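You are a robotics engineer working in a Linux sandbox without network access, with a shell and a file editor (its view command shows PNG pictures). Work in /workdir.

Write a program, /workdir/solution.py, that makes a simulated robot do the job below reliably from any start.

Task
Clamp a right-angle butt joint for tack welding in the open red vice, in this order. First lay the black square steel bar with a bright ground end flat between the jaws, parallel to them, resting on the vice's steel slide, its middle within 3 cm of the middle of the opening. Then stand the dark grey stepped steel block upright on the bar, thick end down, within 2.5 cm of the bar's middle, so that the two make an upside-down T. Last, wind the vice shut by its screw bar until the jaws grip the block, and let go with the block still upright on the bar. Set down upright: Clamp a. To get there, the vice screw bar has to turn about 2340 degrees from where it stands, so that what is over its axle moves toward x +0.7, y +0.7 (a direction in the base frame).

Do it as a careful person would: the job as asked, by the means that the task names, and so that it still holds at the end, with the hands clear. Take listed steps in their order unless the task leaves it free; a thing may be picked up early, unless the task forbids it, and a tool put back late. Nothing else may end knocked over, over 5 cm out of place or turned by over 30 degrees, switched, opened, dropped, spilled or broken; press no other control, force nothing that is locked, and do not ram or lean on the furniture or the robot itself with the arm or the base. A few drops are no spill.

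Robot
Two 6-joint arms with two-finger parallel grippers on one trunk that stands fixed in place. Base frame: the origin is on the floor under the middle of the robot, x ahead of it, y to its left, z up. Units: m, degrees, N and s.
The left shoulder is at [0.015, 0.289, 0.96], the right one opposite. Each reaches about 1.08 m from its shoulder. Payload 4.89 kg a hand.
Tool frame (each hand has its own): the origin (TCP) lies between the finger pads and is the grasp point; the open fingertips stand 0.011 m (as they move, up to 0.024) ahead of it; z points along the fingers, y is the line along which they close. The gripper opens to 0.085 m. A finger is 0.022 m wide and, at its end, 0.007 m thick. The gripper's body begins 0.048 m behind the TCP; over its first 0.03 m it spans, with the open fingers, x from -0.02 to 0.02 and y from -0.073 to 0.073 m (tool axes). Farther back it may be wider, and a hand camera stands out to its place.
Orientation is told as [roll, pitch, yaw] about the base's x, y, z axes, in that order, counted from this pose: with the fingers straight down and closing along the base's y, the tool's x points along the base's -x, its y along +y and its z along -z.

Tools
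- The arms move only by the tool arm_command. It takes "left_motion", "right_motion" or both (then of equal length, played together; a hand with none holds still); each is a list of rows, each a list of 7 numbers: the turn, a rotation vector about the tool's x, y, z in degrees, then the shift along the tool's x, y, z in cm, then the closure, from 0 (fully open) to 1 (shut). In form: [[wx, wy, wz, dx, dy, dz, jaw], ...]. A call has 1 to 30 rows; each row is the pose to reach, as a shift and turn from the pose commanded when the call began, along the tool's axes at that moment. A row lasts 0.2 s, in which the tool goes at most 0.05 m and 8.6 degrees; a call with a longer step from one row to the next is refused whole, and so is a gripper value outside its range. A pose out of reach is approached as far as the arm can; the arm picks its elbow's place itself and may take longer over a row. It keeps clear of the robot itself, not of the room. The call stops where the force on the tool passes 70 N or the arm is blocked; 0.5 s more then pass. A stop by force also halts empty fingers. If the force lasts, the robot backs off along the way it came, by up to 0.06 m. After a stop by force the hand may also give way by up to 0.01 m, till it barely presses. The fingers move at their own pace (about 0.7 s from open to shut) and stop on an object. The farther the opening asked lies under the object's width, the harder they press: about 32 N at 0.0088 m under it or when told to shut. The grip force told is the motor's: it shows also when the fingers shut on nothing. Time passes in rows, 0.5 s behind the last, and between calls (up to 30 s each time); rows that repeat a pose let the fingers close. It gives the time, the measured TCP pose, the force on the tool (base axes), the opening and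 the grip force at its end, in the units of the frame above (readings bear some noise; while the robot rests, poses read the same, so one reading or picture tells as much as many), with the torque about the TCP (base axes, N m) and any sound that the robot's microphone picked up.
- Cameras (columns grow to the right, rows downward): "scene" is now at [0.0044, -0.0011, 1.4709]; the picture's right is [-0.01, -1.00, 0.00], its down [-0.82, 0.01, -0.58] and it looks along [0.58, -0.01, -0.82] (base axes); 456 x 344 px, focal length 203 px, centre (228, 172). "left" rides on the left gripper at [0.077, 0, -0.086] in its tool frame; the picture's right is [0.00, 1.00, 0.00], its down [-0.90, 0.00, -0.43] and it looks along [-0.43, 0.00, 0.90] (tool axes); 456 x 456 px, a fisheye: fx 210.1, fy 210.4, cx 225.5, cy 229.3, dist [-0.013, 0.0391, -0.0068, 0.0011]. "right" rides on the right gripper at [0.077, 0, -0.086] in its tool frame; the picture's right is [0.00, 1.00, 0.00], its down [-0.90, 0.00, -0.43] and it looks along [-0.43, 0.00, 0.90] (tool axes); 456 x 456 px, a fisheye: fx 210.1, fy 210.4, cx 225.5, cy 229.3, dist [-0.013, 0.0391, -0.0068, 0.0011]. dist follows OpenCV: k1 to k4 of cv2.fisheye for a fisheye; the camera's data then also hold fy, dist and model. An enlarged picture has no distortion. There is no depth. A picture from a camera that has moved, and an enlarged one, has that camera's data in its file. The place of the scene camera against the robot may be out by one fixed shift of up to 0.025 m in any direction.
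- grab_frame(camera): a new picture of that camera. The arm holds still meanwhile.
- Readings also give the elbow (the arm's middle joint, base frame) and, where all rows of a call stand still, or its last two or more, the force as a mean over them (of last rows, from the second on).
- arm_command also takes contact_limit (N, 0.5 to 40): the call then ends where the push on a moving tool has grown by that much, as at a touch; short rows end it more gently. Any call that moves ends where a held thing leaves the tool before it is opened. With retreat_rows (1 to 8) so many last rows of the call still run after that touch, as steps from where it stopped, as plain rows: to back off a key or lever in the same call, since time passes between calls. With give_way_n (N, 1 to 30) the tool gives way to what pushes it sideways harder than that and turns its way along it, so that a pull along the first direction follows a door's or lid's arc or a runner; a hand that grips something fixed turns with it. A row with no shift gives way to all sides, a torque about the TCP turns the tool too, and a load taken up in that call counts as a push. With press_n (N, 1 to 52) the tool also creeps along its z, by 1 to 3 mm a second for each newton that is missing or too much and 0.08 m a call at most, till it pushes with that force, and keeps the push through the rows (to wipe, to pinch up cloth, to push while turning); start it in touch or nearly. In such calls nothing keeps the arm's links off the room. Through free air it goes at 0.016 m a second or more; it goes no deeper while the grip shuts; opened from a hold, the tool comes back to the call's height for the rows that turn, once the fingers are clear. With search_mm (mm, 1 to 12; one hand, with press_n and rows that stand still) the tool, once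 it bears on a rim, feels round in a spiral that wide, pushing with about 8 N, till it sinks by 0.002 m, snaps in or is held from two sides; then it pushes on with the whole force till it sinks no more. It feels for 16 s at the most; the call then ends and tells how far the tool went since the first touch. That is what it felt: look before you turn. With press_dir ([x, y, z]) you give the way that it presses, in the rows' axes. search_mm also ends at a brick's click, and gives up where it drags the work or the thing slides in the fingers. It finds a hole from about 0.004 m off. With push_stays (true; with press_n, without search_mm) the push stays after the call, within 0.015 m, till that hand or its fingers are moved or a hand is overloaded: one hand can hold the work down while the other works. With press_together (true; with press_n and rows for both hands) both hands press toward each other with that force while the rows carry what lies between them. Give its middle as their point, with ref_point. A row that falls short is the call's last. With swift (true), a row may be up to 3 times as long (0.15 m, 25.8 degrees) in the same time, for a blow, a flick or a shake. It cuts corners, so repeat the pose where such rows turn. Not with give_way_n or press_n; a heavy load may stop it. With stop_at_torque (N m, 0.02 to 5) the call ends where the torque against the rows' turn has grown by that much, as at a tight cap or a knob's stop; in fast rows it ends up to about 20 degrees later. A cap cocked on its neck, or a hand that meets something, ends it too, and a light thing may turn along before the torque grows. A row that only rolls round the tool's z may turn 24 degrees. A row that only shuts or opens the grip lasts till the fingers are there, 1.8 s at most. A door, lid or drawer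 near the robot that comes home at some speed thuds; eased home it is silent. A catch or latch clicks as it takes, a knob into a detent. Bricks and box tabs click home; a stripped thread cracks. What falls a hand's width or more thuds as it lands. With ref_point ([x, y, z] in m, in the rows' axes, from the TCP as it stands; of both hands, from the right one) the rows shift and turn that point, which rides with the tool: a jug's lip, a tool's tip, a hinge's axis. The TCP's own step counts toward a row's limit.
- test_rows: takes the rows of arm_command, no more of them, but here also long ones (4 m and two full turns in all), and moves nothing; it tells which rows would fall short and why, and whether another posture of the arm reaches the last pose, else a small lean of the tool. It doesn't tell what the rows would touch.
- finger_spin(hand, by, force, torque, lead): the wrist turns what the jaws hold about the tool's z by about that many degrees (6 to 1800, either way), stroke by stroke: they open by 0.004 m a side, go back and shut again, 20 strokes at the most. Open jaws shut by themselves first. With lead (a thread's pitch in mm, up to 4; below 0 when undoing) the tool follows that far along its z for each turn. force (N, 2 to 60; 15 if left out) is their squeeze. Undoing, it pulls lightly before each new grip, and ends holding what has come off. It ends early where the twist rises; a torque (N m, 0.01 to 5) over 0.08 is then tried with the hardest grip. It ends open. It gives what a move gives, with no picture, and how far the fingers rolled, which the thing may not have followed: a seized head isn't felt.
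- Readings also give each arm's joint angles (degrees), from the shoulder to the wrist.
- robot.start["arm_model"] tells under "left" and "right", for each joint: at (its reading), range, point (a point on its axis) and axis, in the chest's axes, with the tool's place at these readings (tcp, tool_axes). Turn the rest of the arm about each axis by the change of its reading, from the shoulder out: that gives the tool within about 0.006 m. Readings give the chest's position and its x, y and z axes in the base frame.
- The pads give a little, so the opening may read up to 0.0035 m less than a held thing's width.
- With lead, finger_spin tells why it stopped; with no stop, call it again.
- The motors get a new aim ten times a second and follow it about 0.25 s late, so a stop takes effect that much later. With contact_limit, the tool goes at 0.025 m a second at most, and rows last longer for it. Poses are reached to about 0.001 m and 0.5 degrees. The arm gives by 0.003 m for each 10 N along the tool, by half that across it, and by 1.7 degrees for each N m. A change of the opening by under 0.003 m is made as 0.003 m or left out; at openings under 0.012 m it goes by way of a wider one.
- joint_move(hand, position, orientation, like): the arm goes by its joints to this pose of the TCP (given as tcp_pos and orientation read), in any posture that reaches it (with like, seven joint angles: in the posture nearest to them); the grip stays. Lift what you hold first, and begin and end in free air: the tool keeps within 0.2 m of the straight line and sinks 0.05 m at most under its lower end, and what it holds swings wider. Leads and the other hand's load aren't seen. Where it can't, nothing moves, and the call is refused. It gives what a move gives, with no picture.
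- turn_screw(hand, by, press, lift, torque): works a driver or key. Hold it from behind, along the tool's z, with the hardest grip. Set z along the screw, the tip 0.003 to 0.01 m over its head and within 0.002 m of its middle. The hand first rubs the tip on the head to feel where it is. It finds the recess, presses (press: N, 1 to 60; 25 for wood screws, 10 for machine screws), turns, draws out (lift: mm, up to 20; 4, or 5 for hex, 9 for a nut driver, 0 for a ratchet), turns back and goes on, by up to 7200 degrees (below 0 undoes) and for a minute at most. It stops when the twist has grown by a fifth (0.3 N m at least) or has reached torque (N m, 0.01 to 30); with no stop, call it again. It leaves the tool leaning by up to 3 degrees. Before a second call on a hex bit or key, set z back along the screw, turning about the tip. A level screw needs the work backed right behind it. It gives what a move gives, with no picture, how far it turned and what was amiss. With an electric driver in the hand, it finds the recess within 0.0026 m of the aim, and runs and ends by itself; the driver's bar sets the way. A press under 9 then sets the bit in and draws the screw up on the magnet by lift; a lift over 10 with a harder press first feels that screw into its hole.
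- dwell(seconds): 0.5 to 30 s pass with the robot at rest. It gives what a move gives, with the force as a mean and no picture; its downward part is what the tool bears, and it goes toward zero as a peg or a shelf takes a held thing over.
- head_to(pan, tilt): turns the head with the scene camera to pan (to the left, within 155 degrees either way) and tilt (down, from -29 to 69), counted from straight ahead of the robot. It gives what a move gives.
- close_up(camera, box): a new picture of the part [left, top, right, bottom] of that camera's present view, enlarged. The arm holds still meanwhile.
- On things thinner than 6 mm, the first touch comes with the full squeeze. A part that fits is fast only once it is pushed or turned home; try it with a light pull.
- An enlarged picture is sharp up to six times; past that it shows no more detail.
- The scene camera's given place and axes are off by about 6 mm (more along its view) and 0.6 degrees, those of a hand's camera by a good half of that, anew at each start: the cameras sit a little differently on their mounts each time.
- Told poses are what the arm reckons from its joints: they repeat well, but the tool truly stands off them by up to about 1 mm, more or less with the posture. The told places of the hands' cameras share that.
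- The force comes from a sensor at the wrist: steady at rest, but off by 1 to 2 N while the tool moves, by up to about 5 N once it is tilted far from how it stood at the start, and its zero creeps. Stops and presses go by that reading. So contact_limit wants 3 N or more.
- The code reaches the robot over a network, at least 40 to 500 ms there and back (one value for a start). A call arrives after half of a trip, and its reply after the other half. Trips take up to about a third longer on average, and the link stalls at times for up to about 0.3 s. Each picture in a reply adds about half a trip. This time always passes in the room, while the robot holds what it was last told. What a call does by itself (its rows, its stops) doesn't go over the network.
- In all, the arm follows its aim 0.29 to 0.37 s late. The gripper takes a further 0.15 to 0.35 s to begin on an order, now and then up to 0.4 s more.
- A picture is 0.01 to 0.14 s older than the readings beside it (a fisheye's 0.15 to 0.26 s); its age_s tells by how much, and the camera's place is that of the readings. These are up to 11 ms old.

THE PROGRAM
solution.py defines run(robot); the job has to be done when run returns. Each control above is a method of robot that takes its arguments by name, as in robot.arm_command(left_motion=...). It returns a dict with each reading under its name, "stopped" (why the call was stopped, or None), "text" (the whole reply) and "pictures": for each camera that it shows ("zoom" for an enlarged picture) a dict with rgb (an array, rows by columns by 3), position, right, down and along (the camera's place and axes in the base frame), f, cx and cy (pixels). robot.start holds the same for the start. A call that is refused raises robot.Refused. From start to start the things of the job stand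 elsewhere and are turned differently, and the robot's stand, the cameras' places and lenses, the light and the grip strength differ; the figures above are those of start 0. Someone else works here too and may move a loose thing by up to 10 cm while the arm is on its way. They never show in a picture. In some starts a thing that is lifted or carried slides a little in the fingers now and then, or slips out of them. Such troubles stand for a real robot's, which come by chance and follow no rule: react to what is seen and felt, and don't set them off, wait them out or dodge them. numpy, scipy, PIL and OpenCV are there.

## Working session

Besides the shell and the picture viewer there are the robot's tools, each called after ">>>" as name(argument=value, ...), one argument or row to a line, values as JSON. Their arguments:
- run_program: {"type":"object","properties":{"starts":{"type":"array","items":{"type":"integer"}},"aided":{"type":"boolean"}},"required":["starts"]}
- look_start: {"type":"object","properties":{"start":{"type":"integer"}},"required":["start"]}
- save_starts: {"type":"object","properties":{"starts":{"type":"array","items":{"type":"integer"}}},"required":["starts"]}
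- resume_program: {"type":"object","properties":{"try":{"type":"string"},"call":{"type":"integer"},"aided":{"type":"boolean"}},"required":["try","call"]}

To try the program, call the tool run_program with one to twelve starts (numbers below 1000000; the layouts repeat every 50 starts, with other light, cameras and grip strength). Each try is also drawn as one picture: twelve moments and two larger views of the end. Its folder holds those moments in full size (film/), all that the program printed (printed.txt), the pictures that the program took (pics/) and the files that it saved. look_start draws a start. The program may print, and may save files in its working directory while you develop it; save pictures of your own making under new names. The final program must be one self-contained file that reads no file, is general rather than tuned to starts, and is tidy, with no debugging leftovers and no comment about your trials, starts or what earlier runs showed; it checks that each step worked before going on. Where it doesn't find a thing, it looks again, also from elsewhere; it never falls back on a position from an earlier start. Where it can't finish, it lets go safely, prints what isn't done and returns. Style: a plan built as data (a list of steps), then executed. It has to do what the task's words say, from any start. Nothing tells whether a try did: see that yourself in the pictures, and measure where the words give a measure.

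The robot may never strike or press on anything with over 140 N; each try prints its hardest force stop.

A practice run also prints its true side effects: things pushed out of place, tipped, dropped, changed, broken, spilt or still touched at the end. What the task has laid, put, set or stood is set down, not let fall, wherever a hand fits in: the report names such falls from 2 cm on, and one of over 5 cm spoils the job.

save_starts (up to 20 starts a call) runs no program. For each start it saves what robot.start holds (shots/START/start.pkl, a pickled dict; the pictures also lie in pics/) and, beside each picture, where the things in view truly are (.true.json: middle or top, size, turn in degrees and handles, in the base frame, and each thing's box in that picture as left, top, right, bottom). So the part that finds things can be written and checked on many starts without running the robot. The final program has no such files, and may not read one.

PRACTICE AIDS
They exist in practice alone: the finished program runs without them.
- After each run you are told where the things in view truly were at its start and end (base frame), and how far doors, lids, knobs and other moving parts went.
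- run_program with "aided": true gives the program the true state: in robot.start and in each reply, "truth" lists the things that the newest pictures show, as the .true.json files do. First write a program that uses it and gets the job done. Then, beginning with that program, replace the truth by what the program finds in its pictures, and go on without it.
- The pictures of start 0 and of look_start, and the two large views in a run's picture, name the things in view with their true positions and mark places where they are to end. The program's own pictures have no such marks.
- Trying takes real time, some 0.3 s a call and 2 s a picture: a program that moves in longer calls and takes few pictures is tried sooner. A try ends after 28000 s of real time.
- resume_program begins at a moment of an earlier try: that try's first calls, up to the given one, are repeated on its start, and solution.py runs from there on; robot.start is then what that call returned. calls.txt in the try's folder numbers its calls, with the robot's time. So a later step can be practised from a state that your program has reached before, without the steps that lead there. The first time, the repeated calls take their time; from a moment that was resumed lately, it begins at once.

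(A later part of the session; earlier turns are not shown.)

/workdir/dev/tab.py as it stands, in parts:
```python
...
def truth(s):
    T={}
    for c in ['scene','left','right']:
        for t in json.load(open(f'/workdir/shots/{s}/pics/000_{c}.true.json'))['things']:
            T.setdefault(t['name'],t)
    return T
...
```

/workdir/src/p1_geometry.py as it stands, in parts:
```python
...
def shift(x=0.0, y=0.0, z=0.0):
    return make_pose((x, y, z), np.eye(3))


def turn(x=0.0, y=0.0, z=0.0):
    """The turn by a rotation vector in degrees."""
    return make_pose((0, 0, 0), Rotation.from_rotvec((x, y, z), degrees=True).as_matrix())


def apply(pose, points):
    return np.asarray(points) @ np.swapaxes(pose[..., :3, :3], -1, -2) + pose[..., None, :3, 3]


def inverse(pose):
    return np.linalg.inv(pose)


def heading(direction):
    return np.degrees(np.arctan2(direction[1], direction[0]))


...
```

```bash
cd /workdir && cat src/p4_arm.py && cat dev/util.py && cat solution.py | tail -120
```

```text
# --------------------------------------------------------------------------- the arms

OPEN, SHUT = 0.085, 0.0


def hand_pose(position, yaw, lean=0.0):
    """The tool at a position, facing along yaw, its fingers leaning that way from straight down."""
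    return shift(*position) @ turn(z=yaw) @ turn(y=-lean) @ DOWN


def split(poses):
    """Tool poses as position, lean (a rotation vector) and roll; blending these never winds up the wrist."""
    fingers = poses[:, :3, 2]
    lean = np.cross((0, 0, -1), fingers) / np.sinc(np.arccos(np.clip(-fingers[:, 2:], -1, 1)) / np.pi)
    level = Rotation.from_rotvec(-lean).as_matrix() @ poses[:, :3, :3]
    return np.column_stack([poses[:, :3, 3], lean, np.arctan2(-level[:, 1, 0], -level[:, 0, 0])])


def join(values):
    poses = np.tile(DOWN, (len(values), 1, 1))
    turned = Rotation.from_rotvec(values[:, 3:6]) * Rotation.from_rotvec(values[:, 6:] * (0, 0, 1))
    poses[:, :3, :3], poses[:, :3, 3] = turned.as_matrix() @ DOWN[:3, :3], values[:, :3]
    return poses


def line(start, goal, step, degrees=7.0):
    """Poses from start (left out) to goal, no farther apart than a step and so many degrees."""
    first, last = split(np.array([start, goal]))
    way = last - first
    angle = np.degrees(np.linalg.norm(way[3:6]) + abs(way[6]))
    count = int(max(np.linalg.norm(way[:3]) / step, angle / degrees)) + 1
    return list(join(first + np.arange(1, count + 1)[:, None] / count * way))


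class Linkage:
    """An arm's kinematics, worked for many postures at once."""

    def __init__(self, start, side):
        model = start["arm_model"][side]
        chest = make_pose(start["chest position"], np.transpose(start["chest axes"]))
        self.joints = np.flatnonzero(np.any(model["axis"], axis=1))
        self.zero = np.array(model["at"])[self.joints]
        self.low, self.high = (np.array(model["range"])[self.joints] + (4, -4)).T
        self.points = apply(chest, model["point"])[self.joints]
        self.axes = np.array(model["axis"])[self.joints] @ chest[:3, :3].T
        self.tool = chest @ make_pose(model["tcp"], np.transpose(model["tool_axes"]))

    def forward(self, angles):
        """The tool's poses, and a point on each joint's axis with that axis."""
        pose, points, axes = np.tile(np.eye(4), (len(angles), 1, 1)), [], []
        for point, axis, angle in zip(self.points, self.axes, (angles - self.zero).T):
            points.append(apply(pose, [point])[:, 0])
            axes.append(pose[:, :3, :3] @ axis)
            step = np.tile(np.eye(4), (len(angles), 1, 1))
            step[:, :3, :3] = Rotation.from_rotvec(angle[:, None] * axis, degrees=True).as_matrix()
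            step[:, :3, 3] = point - step[:, :3, :3] @ point
            pose = pose @ step
        return pose @ self.tool, np.stack(points, axis=1), np.stack(axes, axis=1)

    def solve(self, goals, angles):
        """Joint angles for the goals, sought from nearby ones, and whether each goal is met."""
        for _ in range(8):
            tool, points, axes = self.forward(angles)
            twist = Rotation.from_matrix(goals[:, :3, :3] @ np.swapaxes(tool[:, :3, :3], 1, 2)).as_rotvec()
            error = np.column_stack([goals[:, :3, 3] - tool[:, :3, 3], 0.3 * twist])
            rates = np.concatenate([np.cross(axes, tool[:, None, :3, 3] - points), 0.3 * axes], axis=2)
            change = np.linalg.solve(rates @ np.swapaxes(rates, 1, 2) + 2e-4 * np.eye(6), rates @ error[..., None])
            angles = np.clip(angles + np.clip(np.degrees(change[..., 0]), -25, 25), self.low, self.high)
        return angles, np.linalg.norm(error, axis=1) < MM


class Arm:
    """One arm with its gripper and camera, moved by poses in the base frame."""

    def __init__(self, robot, side):
        self.robot, self.side = robot, side
        self.linkage = Linkage(robot.start, side)
        self.opening = OPEN
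        self.note(robot.start)
        self.lens = robot.start["pictures"][side]
        self.camera = inverse(self.pose) @ Picture(self.lens, side).told
        self.mount = np.eye(4)  # where the camera truly sits, from where it is told to sit

    def note(self, reply):
        told = {key[len(self.side) + 1:]: value for key, value in reply.items() if key.startswith(self.side + "_")}
        axes = Rotation.from_euler("xyz", told["orientation"], degrees=True).as_matrix() @ DOWN[:3, :3]
        self.pose = make_pose(told["tcp_pos"], axes)
        self.force, self.width = np.array(told["force"]), told["gripper_width"]
        self.angles = np.array(told["joint angles"])[self.linkage.joints]

    def motion(self, poses):
        steps = inverse(self.pose) @ np.array(poses)
        rows = np.column_stack([Rotation.from_matrix(steps[:, :3, :3]).as_rotvec(degrees=True),
                                100 * steps[:, :3, 3], np.full(len(steps), 1 - self.opening / OPEN)])
        return {self.side + "_motion": rows.tolist()}

    def reaches(self, route):
        """Whether the robot finds the whole route within reach and clear of itself."""
        poses = [pose for start, goal in zip([self.pose, *route], route) for pose in line(start, goal, 1.0, 90.0)]
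        return "every row is in reach" in self.robot.test_rows(**self.motion(poses))["text"]

    def play(self, poses, **options):
        """Run through the poses. Tells whether a touch that was asked for ended the motion."""
        for first in range(0, len(poses), 30):
            reply = self.robot.arm_command(**self.motion(poses[first:first + 30]), **options)
            self.note(reply)
            if reply["stopped"]:
                if "as much as was asked" in reply["stopped"]:
                    return True
                raise Trouble(reply["stopped"])
        return False

    def move(self, goal, step=0.04):
        self.play(line(self.pose, goal, step))
        if np.linalg.norm(self.pose[:3, 3] - goal[:3, 3]) > 0.01:
            raise Trouble(f"the {self.side} hand fell short of its goal")

    def feel(self, goal, limit, step=0.004):
        """Go slowly toward the goal; tells whether the hand met something on the way."""
        return self.play(line(self.pose, goal, step, 2.0), contact_limit=limit)

    def grip(self, opening):
        self.opening = opening
        self.play([self.pose])

    def look(self, target, degrees):
        """An enlarged picture that spans so many degrees to each side of a point."""
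        self.note(self.robot.dwell(seconds=0.5))
        x, y, z = apply(inverse(self.pose @ self.camera), [target])[0]
        middle = np.array([self.lens["cx"], self.lens["cy"]]) + self.lens["f"] * np.arctan2((x, y), z)
        half = self.lens["f"] * np.radians(degrees)
        frame = np.clip([*(middle - half), *(middle + half)], 0, len(self.lens["rgb"]) - 1)
        reply = self.robot.close_up(camera=self.side, box=[int(value) for value in frame])
        picture = Picture(reply["pictures"]["zoom"], self.side)
        picture.eye = picture.told @ self.mount
        return picture
import sys,pickle,glob,numpy as np,time
for f in sorted(glob.glob('/workdir/src/p[1-9]*.py')): exec(open(f).read())
np.set_printoptions(suppress=True,linewidth=200)
def loadf(f):
    D=pickle.load(open(f,'rb')); piv=np.array(D['truth0']['vice screw bar']['pivot'])
    return D,shift(*piv)@turn(z=-45)@shift(0.1279,0,0.8445-piv[2])
def draw(pic,bodies,back=(),S=2):
    im=cv2.resize(np.clip(pic.rgb*min(2.0,200/np.percentile(pic.rgb,97)),0,255).astype(np.uint8),None,fx=S,fy=S,interpolation=cv2.INTER_CUBIC)
    o,pt,px,n,st=outline(pic,bodies,back)
    off=find_edges(pic,px,n,st,3) if len(o) else []
    for p,k in zip(px,off): cv2.circle(im,tuple(int(round(v)) for v in (p+0.5)*S-0.5),1,(0,255,0) if abs(k)<1.5 else (0,120,255),-1)
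    return im
def tile(ims,W,name='/workdir/dev/m1.png'):
    ims=list(ims)
    while len(ims)%W: ims.append(ims[0]*0)
    cv2.imwrite(name,np.vstack([np.hstack(ims[i:i+W]) for i in range(0,len(ims),W)])[:,:,::-1])
def calib(D,V,names,sz=0.02):
    pics=[Picture(D['pics'][n],D['pics'][n]['side']) for n in names if n in D['pics']]
    def model(x):
        for p in pics:
            m=x[5:11] if p.camera=='left' else x[11:17]; p.eye=p.told@shift(*m[:3])@turn(*m[3:])
        W=V@shift(*x[:3])@turn(z=x[3]); return [Body(FIXED_JAW,W),Body(MOVING_JAW,W@shift(-x[4]))]
    x,s=track(pics,model,[0,0,0,0,0.071]+[0]*12,[.02,.02,sz,3,.01]+([.003]*3+[.3]*3)*2,[],(10,6,3,2))
    return x,s,{k:shift(*m[:3])@turn(*m[3:]) for k,m in (('left',x[5:11]),('right',x[11:17]))}
        """The tool's poses, and a point on each joint's axis with that axis."""
        pose, points, axes = np.tile(np.eye(4), (len(angles), 1, 1)), [], []
        for point, axis, angle in zip(self.points, self.axes, (angles - self.zero).T):
            points.append(apply(pose, [point])[:, 0])
            axes.append(pose[:, :3, :3] @ axis)
            step = np.tile(np.eye(4), (len(angles), 1, 1))
            step[:, :3, :3] = Rotation.from_rotvec(angle[:, None] * axis, degrees=True).as_matrix()
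            step[:, :3, 3] = point - step[:, :3, :3] @ point
            pose = pose @ step
        return pose @ self.tool, np.stack(points, axis=1), np.stack(axes, axis=1)

    def solve(self, goals, angles):
        """Joint angles for the goals, sought from nearby ones, and whether each goal is met."""
        for _ in range(8):
            tool, points, axes = self.forward(angles)
            twist = Rotation.from_matrix(goals[:, :3, :3] @ np.swapaxes(tool[:, :3, :3], 1, 2)).as_rotvec()
            error = np.column_stack([goals[:, :3, 3] - tool[:, :3, 3], 0.3 * twist])
            rates = np.concatenate([np.cross(axes, tool[:, None, :3, 3] - points), 0.3 * axes], axis=2)
            change = np.linalg.solve(rates @ np.swapaxes(rates, 1, 2) + 2e-4 * np.eye(6), rates @ error[..., None])
            angles = np.clip(angles + np.clip(np.degrees(change[..., 0]), -25, 25), self.low, self.high)
        return angles, np.linalg.norm(error, axis=1) < MM


class Arm:
    """One arm with its gripper and camera, moved by poses in the base frame."""

    def __init__(self, robot, side):
        self.robot, self.side = robot, side
        self.linkage = Linkage(robot.start, side)
        self.opening = OPEN
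        self.mount = np.eye(4)  # where the camera truly sits, from where it is told to
        self.lens = robot.start["pictures"][side]
        self.note(robot.start)

    def note(self, reply):
        told = {key[len(self.side) + 1:]: value for key, value in reply.items() if key.startswith(self.side + "_")}
        axes = Rotation.from_euler("xyz", told["orientation"], degrees=True).as_matrix() @ DOWN[:3, :3]
        self.pose = make_pose(told["tcp_pos"], axes)
        self.force, self.width = np.array(told["force"]), told["gripper_width"]
        self.angles = np.array(told["joint angles"])[self.linkage.joints]

    def motion(self, poses):
        steps = inverse(self.pose) @ np.array(poses)
        rows = np.column_stack([Rotation.from_matrix(steps[:, :3, :3]).as_rotvec(degrees=True),
                                100 * steps[:, :3, 3], np.full(len(steps), 1 - self.opening / OPEN)])
        return {self.side + "_motion": rows.tolist()}

    def reaches(self, route):
        """Whether the robot finds the whole route within reach and clear of itself."""
        poses = [pose for start, goal in zip([self.pose, *route], route) for pose in line(start, goal, 1.0, 90.0)]
        return "every row is in reach" in self.robot.test_rows(**self.motion(poses))["text"]

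    def play(self, poses, **options):
        """Run through the poses. Tells whether a touch that was asked for ended the motion."""
        for first in range(0, len(poses), 30):
            reply = self.robot.arm_command(**self.motion(poses[first:first + 30]), **options)
            self.note(reply)
            if reply["stopped"]:
                if "as much as was asked" in reply["stopped"]:
                    return True
                raise Trouble(reply["stopped"])
        return False

    def move(self, goal, step=0.04):
        self.play(line(self.pose, goal, step))
        if np.linalg.norm(self.pose[:3, 3] - goal[:3, 3]) > 0.01:
            raise Trouble(f"the {self.side} hand fell short of its goal")

    def feel(self, goal, limit, step=0.004):
        """Go slowly toward the goal; tells whether the hand met something on the way."""
        return self.play(line(self.pose, goal, step, 2.0), contact_limit=limit)

    def grip(self, opening):
        self.opening = opening
        self.play([self.pose])

    def look(self, target, degrees):
        """An enlarged picture that spans so many degrees to each side of a point."""
        self.note(self.robot.dwell(seconds=0.5))
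        start = self.robot.start
        axes = Rotation.from_euler("xyz", start[self.side + "_orientation"], degrees=True).as_matrix() @ DOWN[:3, :3]
        eye = self.pose @ inverse(make_pose(start[self.side + "_tcp_pos"], axes)) @ Picture(self.lens, self.side).told
        x, y, z = apply(inverse(eye), [target])[0]
        middle = np.array([self.lens["cx"], self.lens["cy"]]) + self.lens["f"] * np.arctan2((x, y), z)
        half = self.lens["f"] * np.radians(degrees)
        frame = np.clip([*(middle - half), *(middle + half)], 0, len(self.lens["rgb"]) - 1)
        reply = self.robot.close_up(camera=self.side, box=[int(value) for value in frame])
        picture = Picture(reply["pictures"]["zoom"], self.side)
        picture.eye = picture.told @ self.mount
        return picture
import pickle
class Rec:
    def __init__(s,r): s.r=r; s.start=r.start; s.Refused=r.Refused; s.last=None
    def __getattr__(s,n):
        f=getattr(s.r,n)
        def g(**k):
            s.last=f(**k); return s.last
        return g
def run(robot):
    robot=Rec(robot)
    T={t['name']:t for t in robot.start['truth']}
    piv=np.array(T['vice screw bar']['pivot']); V=shift(*piv)@turn(z=-45)@shift(0.127,0,0.8445-piv[2])
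    L=Arm(robot,'left'); R=Arm(robot,'right'); pics={}
    def park(A): A.move(hand_pose((0.38,0.52*(1 if A is L else -1),1.13),0))
    def view(A,name,target,yaw,lean,d,deg,roll=0):
        P=V@shift(*target)@turn(z=yaw)@turn(x=roll)@hand_pose((0,0,0),0,lean)@shift(z=-d)
        if not A.reaches([P]): print('unreachable',name); return
        A.move(P); A.look(apply(V,[target])[0],deg); p=robot.last['pictures']['zoom']; p['side']=A.side; pics[name]=p
    park(R); park(L)
    robot.head_to(pan=0,tilt=48); pics['scene']=robot.grab_frame(camera='scene')['pictures']['scene']
    c=(-0.015,0,-0.02)
    for A,hs in ((L,(-90,0,90)),(R,(180,90,0))):
        for i,h in enumerate(hs):
            view(A,f'cal_{A.side}{i}',c,h,0,0.17,29)
            view(A,f'tilt_{A.side}{i}',c,h,(25,-20,25)[i],0.17,29)
        if A is L:
            for i,(t,lean,d) in enumerate((((0.16,0,-0.1245),15,0.37),((0.16,0.24,-0.1245),15,0.37),((0.16,0.48,-0.1245),15,0.37),((0.25,0.12,-0.1245),-10,0.38))):
                view(A,f'survey{i}',t,0,lean,d,36)
        park(A)
    pickle.dump({'pics':pics,'truth0':T},open('data.pkl','wb'))
```

```bash
cd /workdir && cat dev/gather.py dev/lib.py dev/t4.py dev/t2.py dev/tab.py; cat shots/0/pics/000_scene.true.json | head -150
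```

```text
def run(robot):
    T={t['name']:t for t in robot.start['truth']}
    L=Arm(robot,'left'); Rr=Arm(robot,'right')
    piv=np.array(T['vice screw bar']['pivot']); mid=piv+0.092*a; top=at(mid,0.8445)
    pics={}; data={'pics':pics,'truth0':T}
    def snap(A,name,box):
        A.read(robot.dwell(seconds=0.5))
        r=robot.close_up(camera=A.side,box=box); p=r['pictures']['zoom']
        p.update(tcp=A.p,R=A.R,side=A.side,width=A.width,truth={t['name']:t for t in r['truth']}); pics[name]=p
        return p['truth']
    def park(A):
        s=1 if A.side=='left' else -1
        A.move([0.42,0.48*s,1.12],frame(-up,[-1,0,0]),jaw=0)
    def rep(tag,A,n):
        t={t['name']:t for t in A.last['truth']}.get(n)
        print(tag,'t',A.last['time_s'],'F',A.force,'T',A.last[A.side+'_wrist_torque'],'w',A.width,'g',A.last[A.side+'_finger_force'], 'rel',t and (np.round((np.array(t['centre'])-A.p)@A.R*1000),t['yaw'],t['tilt']))
    park(Rr); park(L)
    r=robot.head_to(pan=0,tilt=48); pics['scene']=robot.grab_frame(camera='scene')['pictures']['scene']
    L.move(top+[-0.02,0,0.27]); snap(L,'coarse',[100,70,350,320])
    for A,hs in ((L,(-b,a,b)),(Rr,(a,b,-a))):
        for i,h in enumerate(hs):
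            A.move(top+0.13*up+0.03*h,frame(-up,-h)); snap(A,f'cal_{A.side}{i}',[125,90,325,290])
        if A is L:
            for i,bb in enumerate((0.05,0.33)):
                z=unit(-up+0.36*a)
                A.move(top+0.23*up+0.10*a+bb*b,frame(z,-a)); print('survey',A.p-(top+0.23*up+0.10*a+bb*b),A.q); snap(A,f'survey{i}',[50,40,400,290])
        park(A)
    A=Rr; R=frame(-up,-b); n='ground steel billet'
    bar=np.array(T[n]['centre'])
    for i in range(4):
        A.move(at(bar,0.95),R,jaw=0); A.move(at(bar,0.87),R)
        t=snap(A,f'bar{i}',[135,110,315,290])
        if n not in t: print('bar unseen'); return pickle.dump(data,open('data.pkl','wb'))
        new=np.array(t[n]['centre'])
        if np.linalg.norm(new-bar)<0.003: break
        print('MOVED',bar,t[n]); bar=new; y=np.radians(t[n]['yaw']+90); R=frame(-up,-np.array([np.cos(y),np.sin(y),0]))
    A.move(at(bar,0.80),R,jaw=J(0.055)); A.move(at(bar,0.753-0.012+0.0233),R,step=0.01)
    A.move(A.p,R,jaw=1); rep('grip',A,n)
    A.move(at(bar,0.80),R,step=0.01); rep('lift',A,n); snap(A,'barheld',[125,150,325,350])
    A.move(at(bar,0.915),R,step=0.02); rep('high',A,n); R=frame(-up,-b); A.move(at(mid,0.915),R,step=0.025); rep('over',A,n)
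    A.move(at(mid,0.842),R,step=0.01); rep('low',A,n)
    A.move(at(mid,0.825),R,step=0.001,contact_limit=5); rep('down',A,n)
    A.move(A.p,R,jaw=J(0.039)); rep('open',A,n)
    A.move(at(mid,0.88),R,step=0.01); A.move(at(mid,0.95),R,jaw=0); snap(A,'laid0',[135,110,315,290])
    R=frame(-up,-a); A.move(at(mid,0.95),R); snap(A,'laid1',[135,110,315,290])
    A.move(at(mid,0.87),R,jaw=1); A.move(at(mid,0.845),R,step=0.01); A.move(at(mid,0.83),R,step=0.001,contact_limit=4)
    A.play([(A.p,R,1)]*5+[(A.p-a*0.001*i,R,1) for i in range(1,22)],press_n=12)
    A.move(at(A.p,0.87),R,step=0.01); A.move(at(mid,0.95),R,jaw=0); snap(A,'drawn1',[135,110,315,290])
    A.move(at(mid,0.95),frame(-up,-b)); snap(A,'drawn0',[135,110,315,290]); rep('drawn',A,n)
    park(A)
    A=L; n='spare clamp jaw'; t=T
    for i in range(4):
        k=np.array(t[n]['centre']); y=np.radians(t[n]['yaw']); x=np.array([np.cos(y),np.sin(y),0]); x*=np.sign(x@a); R=frame(-up,-x)
        A.move(at(k,0.98),R,jaw=0); A.move(at(k,0.88),R)
        t=snap(A,f'block{i}',[135,110,315,290])
        if n not in t: print('block unseen'); return pickle.dump(data,open('data.pkl','wb'))
        if np.linalg.norm(np.array(t[n]['centre'])-k)<0.003: break
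        print('MOVED',k,t[n])
    A.move(at(k,0.85),R,jaw=J(0.06)); A.move(at(k,0.72+0.058),R,step=0.02); A.move(A.p,R,jaw=1); rep('grip',A,n)
    A.move(at(k,0.80),R,step=0.01); rep('lift',A,n); snap(A,'blockheld',[125,150,325,350])
    goal=piv+0.077*a
    A.move(at(k,0.93),R,step=0.02); rep('high',A,n); R=frame(-up,-a); A.move(at(goal,0.93),R,step=0.025,turn=5); rep('over',A,n)
    A.move(at(goal,0.886),R,step=0.01); A.move(at(goal,0.866),R,step=0.001,contact_limit=5); rep('down',A,n)
    A.move(A.p,R,jaw=J(0.06)); rep('open',A,n)
    A.move(at(goal,0.99),R,step=0.02); A.move(at(goal-0.03*a,0.99),R,jaw=0); snap(A,'stood1',[135,120,315,300])
    A.move(at(goal,0.99),frame(-up,-b)); snap(A,'stood0',[135,120,315,300])
    pickle.dump(data,open('data.pkl','wb'))
import numpy as np, cv2, pickle
from scipy.spatial.transform import Rotation as Rot
R0 = np.diag([-1.0, 1.0, -1.0])
def unit(v):
    v=np.asarray(v,float); return v/np.linalg.norm(v)
def rot_of(o): return Rot.from_euler('xyz', o, degrees=True).as_matrix() @ R0
def ori_of(R): return Rot.from_matrix(R @ R0.T).as_euler('xyz', degrees=True)
def frame(z, x):
    z=unit(z); x=np.asarray(x,float); x=unit(x-z*(x@z)); return np.column_stack([x,np.cross(z,x),z])
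class Arm:
    def __init__(s, robot, side):
        s.robot=robot; s.side=side; s.jaw=0.0; s.read(robot.start)
    def read(s,r):
        s.last=r
        s.p=np.array(r[s.side+'_tcp_pos']); s.R=rot_of(r[s.side+'_orientation'])
        s.force=np.array(r[s.side+'_force']); s.width=r[s.side+'_gripper_width']
        s.q=r[s.side+'_joint angles']
    def rows(s, poses):
        out=[]
        for p,R,j in poses:
            out.append([*Rot.from_matrix(s.R.T@R).as_rotvec(degrees=True), *(100*s.R.T@(p-s.p)), j])
        return [[float(a) for a in r] for r in out]
    def line(s,p,R,step=0.04,turn=7.5,jaw=None):
        jaw=s.jaw if jaw is None else jaw
        w=Rot.from_matrix(s.R.T@R).as_rotvec()
        n=max(1,int(np.ceil(max(np.linalg.norm(p-s.p)/step,np.degrees(np.linalg.norm(w))/turn))))
        return [(s.p+(p-s.p)*k/n, s.R@Rot.from_rotvec(w*k/n).as_matrix(), jaw) for k in range(1,n+1)]
    def play(s,poses,**kw):
        for i in range(0,len(poses),30):
            r=s.robot.arm_command(**{s.side+'_motion':s.rows(poses[i:i+30])},**kw)
            s.jaw=poses[i:i+30][-1][2]
            s.read(r)
            if r['stopped']: print('STOP',r['stopped']); break
        return r
    def move(s,p,R=None,step=0.04,turn=7.5,jaw=None,**kw):
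        return s.play(s.line(np.array(p,float),s.R if R is None else R,step,turn,jaw),**kw)
    def jmove(s,p,R,like=None):
        kw={} if like is None else {'like':like}
        r=s.robot.joint_move(hand=s.side,position=[float(a) for a in p],orientation=[float(a) for a in ori_of(R)],**kw)
        s.read(r); return r
def project(c,P):
    P=np.atleast_2d(P)-c['position']
    x,y,z=P@c['right'],P@c['down'],P@c['along']
    if c.get('model')=='fisheye':
        r=np.hypot(x,y)+1e-12; t=np.arctan2(r,z); k=c['dist']
        td=t*(1+k[0]*t**2+k[1]*t**4+k[2]*t**6+k[3]*t**8)
        return np.stack([c['cx']+c['f']*td*x/r,c['cy']+c['fy']*td*y/r],-1)
    return np.stack([c['cx']+c['f']*x/z,c['cy']+c.get('fy',c['f'])*y/z],-1)
from util import *
from pdims import items
ims=[]
for f,D,W,P in items():
    if '009' in f:
        sc=Picture(D['pics']['scene'],'scene'); m=red_patch(sc,1.0); mid=meet_level(sc,middle_of(m),0.8)
        p=Picture(D['pics']['coarse'],'left'); m=red_patch(p,0.4); mid2=meet_level(p,middle_of(m),0.8)
        t=time.time(); v,_,s=rough_vice(p,m,mid2); L=inverse(W)@v.pose
        print(f[14:25],apply(inverse(W),[mid,mid2]).round(3).ravel(),(L[:3,3]*1e3).round(1),round(heading(L[:,0]),1),round(v.gap,4),round(s,2),round(time.time()-t,1)); continue
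    t=time.time(); pics=[P[n] for n in P if n[:3]=='sur']+[P['tilt_right2']]
    S=Survey(pics,Vice(W,0.0715),[BAR,BLOCK]); o=f[14:25]+' %.1fs'%(time.time()-t)
    for part,n,dy in ((BAR,'ground steel billet',90),(BLOCK,'spare clamp jaw',0)):
        tr=D['truth0'][n]
        if part.name in S.poses:
            q=S.poses[part.name]; o+=' | %s %s %.0f up %.0f sup %.2f'%(part.name,((q[:3,3]-tr['centre'])*1e3).round(1),(heading(q[:,0])-tr['yaw']-dy+180)%360-180,q[2,2],fit_part(pics,part,q,S.vice.with_bench())[1])
        else: o+=' | no '+part.name
    print(o)
    L=apply(inverse(W),S.clutter); H=np.zeros(S.on_bench.shape); np.maximum.at(H,(((L[:,0]+.04)/.004).round().astype(int),((L[:,1]+.2)/.004).round().astype(int)),L[:,2]-BENCH_Z+0.03)
    ims.append(cv2.resize(cv2.applyColorMap((H/0.37*255).astype(np.uint8),cv2.COLORMAP_TURBO)[:,:,::-1],None,fx=2,fy=2,interpolation=0))
tile(ims,4)
from util import *
from tab import truth
st=pickle.load(open('/workdir/shots/3/start.pkl','rb'))
Vs=[]
for pa in (.33,.38,.43):
    for pb in (.28,.33,.38): Vs.append(turn(z=-45)@shift(pa+0.1279,pb,0.8445))
Vs=np.array(Vs)
def follow(side,route):
    K=Linkage(st,side); q=np.tile(K.zero,(len(Vs),1)); cur=np.tile(K.tool,(len(Vs),1,1)); ok=np.ones(len(Vs),bool)
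    for g in route:
        a,b=split(cur),split(g)
        for t in np.linspace(0,1,7)[1:]:
            q,o=K.solve(join(a+t*(b-a)),q); ok&=o
        cur=g
    return q,ok
for side in('left','right'):
    for h in (-90,-70,0,90,180):
        for lean in (-15,0,28):
            q,ok=follow(side,[Vs@hand_pose((-0.015,0,-0.02),h,lean)@shift(z=-0.17)]); print(side,h,lean,ok.astype(int),q[:,5].round().astype(int))
    for t,h,lean,d in (((0.16,0,-0.1245),0,15,0.37),((0.16,0.24,-0.1245),0,15,0.37),((0.16,0.45,-0.1245),30,25,0.37),((0.14,0.45,-0.1245),45,25,0.37),((0.25,0.1,-0.1245),0,0,0.36),((0.25,0.1,-0.1245),45,0,0.36),((0.22,0.15,-0.1245),90,10,0.36),((0.22,0.0,-0.1245),-60,10,0.36)):
        q,ok=follow(side,[Vs@hand_pose(t,h,lean)@shift(z=-d)]); print(side,t,h,lean,ok.astype(int))
import pickle, json, glob, numpy as np
def truth(s):
    T={}
    for c in ['scene','left','right']:
        for t in json.load(open(f'/workdir/shots/{s}/pics/000_{c}.true.json'))['things']:
            T.setdefault(t['name'],t)
    return T
if __name__=='__main__':
  for s in range(40):
    d=pickle.load(open(f'/workdir/shots/{s}/start.pkl','rb'))
    T=truth(s)
    b=T.get('ground steel billet'); k=T.get('spare clamp jaw'); j=T.get('vice jaw'); v=T.get('vice screw bar')
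    print(s,'bar',b['centre'],b['size'],b['yaw'],'| blk',k['centre'],k['size'],k['yaw'],k['tilt'])
    print('    jaw',j['centre'],j['axis'],j['now'],j['shut_open'],'| scr',v['centre'],v['handles'],v['pivot'],v['now'], '| L',d['left_tcp_pos'],'R',d['right_tcp_pos'],d['head pan, tilt'], [n for n in T if n not in('ground steel billet','spare clamp jaw','vice jaw','vice screw bar')])
{"time_s": 0.0, "things": [{"name": "ground steel billet", "centre": [0.828, -0.255, 0.736], "size": [0.033, 0.099, 0.033], "yaw": -45.0, "tilt": 0, "foot_top_z": [0.72, 0.753], "box": [266, 117, 285, 131]}, {"name": "vice jaw", "centre": [0.544, -0.007, 0.79], "moves": "slides", "axis": [-0.71, 0.71, 0.0], "now": 0.07, "shut_open": [0.0, 0.08], "box": [212, 142, 245, 177]}, {"name": "spare clamp jaw", "centre": [0.794, 0.11, 0.763], "size": [0.032, 0.036, 0.087], "yaw": -76.0, "tilt": 0, "foot_top_z": [0.72, 0.807], "box": [201, 116, 210, 133]}, {"name": "vice screw bar", "centre": [0.491, 0.046, 0.766], "handles": [[0.49, 0.047, 0.766]], "moves": "turns", "axis": [0.71, -0.71, 0.0], "pivot": [0.503, 0.035, 0.766], "now": 4200.0, "shut_open": [0.0, 200.0], "box": [208, 156, 224, 187]}, {"name": "current dial", "centre": [0.846, -0.337, 0.83], "handles": [[0.842, -0.332, 0.83]], "moves": "turns", "axis": [0.71, -0.71, 0.0], "pivot": [0.853, -0.343, 0.83], "now": 0.0, "shut_open": [0.0, 180.0], "box": [291, 102, 298, 111]}, {"name": "welder power switch", "centre": [0.916, -0.266, 0.83], "handles": [[0.912, -0.261, 0.83]], "moves": "turns", "axis": [0.71, -0.71, 0.0], "pivot": [0.924, -0.273, 0.83], "now": 0.0, "shut_open": [0.0, 90.0], "box": [275, 95, 281, 102]}, {"name": "hand welding shield", "centre": [1.025, -0.459, 1.039], "size": [0.21, 0.26, 0.098], "yaw": -135.0, "tilt": 0, "foot_top_z":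 [0.99, 1.087], "box": [290, 23, 336, 67]}]}
```

View /workdir/start0/pics/000_scene.png

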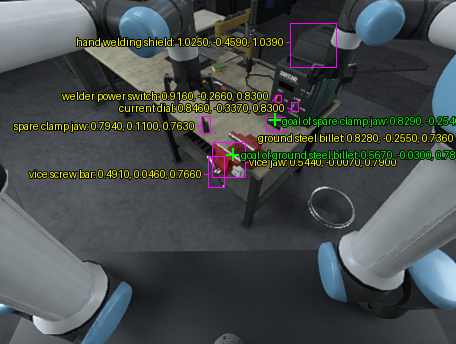

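```bash
cd /workdir/dev && cat > lay.py <<'E'
from util import *
from tab import truth
def layout(s):
    T=truth(s); piv=np.array(T['vice screw bar']['pivot']); V=shift(*piv)@turn(z=-45)@shift(0.1279,0,0.8445-piv[2])
    b=T['ground steel billet']; k=T['spare clamp jaw']
    return V,shift(*b['centre'])@turn(z=b['yaw']+90),shift(*k['centre'])@turn(z=k['yaw']),T
if __name__=='__main__':
  for s in range(40):
    V,B,K,T=layout(s); b=inverse(V)@B; k=inverse(V)@K
    d=apply(inverse(V),[T['current dial']['centre']])[0] if 'current dial' in T else 0*b[:3,3]
    print('%2d V %.3f %.3f | bar %4.0f %4.0f h %4.0f | blk %4.0f %4.0f h %4.0f | dial %4.0f %4.0f | barW %.2f %.2f blkW %.2f %.2f'%(s,V[0,3],V[1,3],b[0,3]*1e3,b[1,3]*1e3,heading(b[:,0]),k[0,3]*1e3,k[1,3]*1e3,heading(k[:,0]),d[0]*1e3,d[1]*1e3,*B[:2,3],*K[:2,3]))
E
python lay.py; ls ../runs/010_start0 ../runs/010_start0/pics; cat ../runs/010_start0/calls.txt | head -20
```

```text
 0 V 0.593 -0.055 | bar  307   25 h   90 | blk   25  259 h  -31 | dial  378  -21 | barW 0.83 -0.26 blkW 0.79 0.11
 1 V 0.557 -0.091 | bar  238   63 h   90 | blk   82  278 h  117 | dial  378  -19 | barW 0.77 -0.21 blkW 0.81 0.05
 2 V 0.557 -0.091 | bar  236  257 h   90 | blk   95  329 h  139 | dial  378  -19 | barW 0.91 -0.08 blkW 0.86 0.07
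 3 V 0.593 -0.126 | bar  190  198 h   90 | blk   46  168 h  -83 | dial    0    0 | barW 0.87 -0.12 blkW 0.74 -0.04
 4 V 0.557 -0.161 | bar  262  231 h   90 | blk   62  322 h  -42 | dial  378  -20 | barW 0.91 -0.18 blkW 0.83 0.02
 5 V 0.557 -0.161 | bar  237  361 h   90 | blk   14  380 h   88 | dial  378  -20 | barW 0.98 -0.07 blkW 0.84 0.10
 6 V 0.628 -0.161 | bar  310    9 h   90 | blk  121  310 h -131 | dial  378  -21 | barW 0.85 -0.37 blkW 0.93 -0.03
 7 V 0.593 -0.126 | bar  213   27 h   90 | blk   44  463 h  159 | dial  377  -20 | barW 0.76 -0.26 blkW 0.95 0.17
 8 V 0.663 -0.126 | bar  115  268 h   90 | blk  122  117 h  -14 | dial    0    0 | barW 0.93 -0.02 blkW 0.83 -0.13
 9 V 0.557 -0.091 | bar   89  135 h   90 | blk   26  291 h  157 | dial  378  -19 | barW 0.72 -0.06 blkW 0.78 0.10
10 V 0.522 -0.126 | bar  206  133 h   90 | blk   23  164 h -120 | dial  377  -20 | barW 0.76 -0.18 blkW 0.66 -0.03
11 V 0.557 -0.091 | bar  162  372 h   90 | blk   96  313 h   75 | dial  378  -19 | barW 0.94 0.06 blkW 0.85 0.06
12 V 0.628 -0.091 | bar  127  236 h   90 | blk  132  441 h   54 | dial    0    0 | barW 0.89 -0.01 blkW 1.03 0.13
13 V 0.593 -0.126 | bar  212  267 h   90 | blk   18  421 h   17 | dial  377  -20 | barW 0.93 -0.09 blkW 0.90 0.16
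14 V 0.593 -0.126 | bar   85  182 h   90 | blk   18  397 h  127 | dial  377  -20 | barW 0.78 -0.06 blkW 0.89 0.14
15 V 0.522 -0.126 | bar  161  233 h   90 | blk   76  476 h   16 | dial  377  -20 | barW 0.80 -0.08 blkW 0.91 0.16
16 V 0.593 -0.126 | bar  174   91 h   90 | blk   45  488 h  -41 | dial  377  -20 | barW 0.78 -0.18 blkW 0.97 0.19
17 V 0.593 -0.126 | bar  170   28 h   90 | blk   21  373 h   23 | dial  377  -20 | barW 0.73 -0.23 blkW 0.87 0.12
18 V 0.663 -0.126 | bar  112  189 h   90 | blk   24  476 h -166 | dial  378  -19 | barW 0.88 -0.07 blkW 1.02 0.19
19 V 0.557 -0.091 | bar  228  -42 h   90 | blk   43  170 h  -96 | dial  378  -19 | barW 0.69 -0.28 blkW 0.71 -0.00
20 V 0.593 -0.126 | bar  152  106 h   90 | blk   41  336 h -143 | dial  377  -20 | barW 0.78 -0.16 blkW 0.86 0.08
21 V 0.593 -0.126 | bar  163  162 h   90 | blk   84  306 h -113 | dial  377  -20 | barW 0.82 -0.13 blkW 0.87 0.03
22 V 0.593 -0.126 | bar   67  320 h   90 | blk  120  309 h -160 | dial  377  -20 | barW 0.87 0.05 blkW 0.90 0.01
23 V 0.593 -0.126 | bar  154  432 h   90 | blk   10  400 h -173 | dial  377  -20 | barW 1.01 0.07 blkW 0.88 0.15
24 V 0.593 -0.197 | bar  137  298 h   90 | blk   65  439 h -102 | dial  377  -20 | barW 0.90 -0.08 blkW 0.95 0.07
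25 V 0.557 -0.091 | bar  207  260 h   90 | blk   72  168 h  144 | dial  378  -19 | barW 0.89 -0.05 blkW 0.73 -0.02
26 V 0.593 -0.055 | bar  250  229 h   90 | blk   47  342 h   62 | dial  378  -21 | barW 0.93 -0.07 blkW 0.87 0.15
27 V 0.557 -0.091 | bar  261   33 h   90 | blk  117  434 h  122 | dial  378  -19 | barW 0.77 -0.25 blkW 0.95 0.13
28 V 0.628 -0.091 | bar  150  -52 h   90 | blk   90  187 h  -19 | dial  377  -20 | barW 0.70 -0.23 blkW 0.82 -0.02
29 V 0.628 -0.091 | bar  177   70 h   90 | blk   57  465 h  -78 | dial  377  -20 | barW 0.80 -0.17 blkW 1.00 0.20
30 V 0.593 -0.126 | bar  207  321 h   90 | blk   19  272 h    3 | dial  377  -20 | barW 0.97 -0.05 blkW 0.80 0.05
31 V 0.593 -0.126 | bar  117  335 h   90 | blk   21  301 h  133 | dial    0    0 | barW 0.91 0.03 blkW 0.82 0.07
32 V 0.557 -0.161 | bar   14  349 h   90 | blk    9  215 h  112 | dial  378  -20 | barW 0.81 0.07 blkW 0.72 -0.02
33 V 0.557 -0.161 | bar   86  377 h   90 | blk   30  170 h  -27 | dial  378  -20 | barW 0.89 0.04 blkW 0.70 -0.06
34 V 0.593 -0.126 | bar  158  397 h   90 | blk   18  407 h -113 | dial  377  -20 | barW 0.99 0.04 blkW 0.89 0.15
35 V 0.593 -0.126 | bar    8  389 h   90 | blk   60  467 h  159 | dial  377  -20 | barW 0.87 0.14 blkW 0.97 0.16
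36 V 0.628 -0.161 | bar  235   30 h   90 | blk  114  283 h  112 | dial  378  -21 | barW 0.82 -0.31 blkW 0.91 -0.04
37 V 0.557 -0.161 | bar  222   28 h   90 | blk   44  469 h  129 | dial  378  -20 | barW 0.73 -0.30 blkW 0.92 0.14
38 V 0.557 -0.161 | bar  148  -28 h   90 | blk  111  144 h   65 | dial  378  -20 | barW 0.64 -0.29 blkW 0.74 -0.14
39 V 0.593 -0.126 | bar  145   99 h   90 | blk   53  419 h  176 | dial  377  -20 | barW 0.77 -0.16 blkW 0.93 0.13
../runs/010_start0:
calls.txt
data.pkl
film
film.png
pics
printed.txt
solution.py

../runs/010_start0/pics:
000_left.json
000_left.png
000_right.json
000_right.png
000_scene.json
000_scene.png
005_scene.json
005_scene.png
010_zoom.json
010_zoom.png
014_zoom.json
014_zoom.png
019_zoom.json
019_zoom.png
023_zoom.json
023_zoom.png
028_zoom.json
028_zoom.png
032_zoom.json
032_zoom.png
037_zoom.json
037_zoom.png
041_zoom.json
041_zoom.png
050_zoom.json
050_zoom.png
054_zoom.json
054_zoom.png
059_zoom.json
059_zoom.png
063_zoom.json
063_zoom.png
068_zoom.json
068_zoom.png
072_zoom.json
072_zoom.png
1 2.4 s arm_command
2 5.6 s arm_command
3 6.8 s head_to
4 6.9 s grab_frame
5 7.1 s test_rows
6 11.9 s arm_command
7 13.0 s dwell
8 13.2 s close_up
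9 13.4 s test_rows
10 15.0 s arm_command
11 16.1 s dwell
12 16.2 s close_up
13 16.4 s test_rows
14 20.6 s arm_command
15 21.8 s dwell
16 21.9 s close_up
17 22.1 s test_rows
18 23.5 s arm_command
19 24.6 s dwell
20 24.7 s close_up
```

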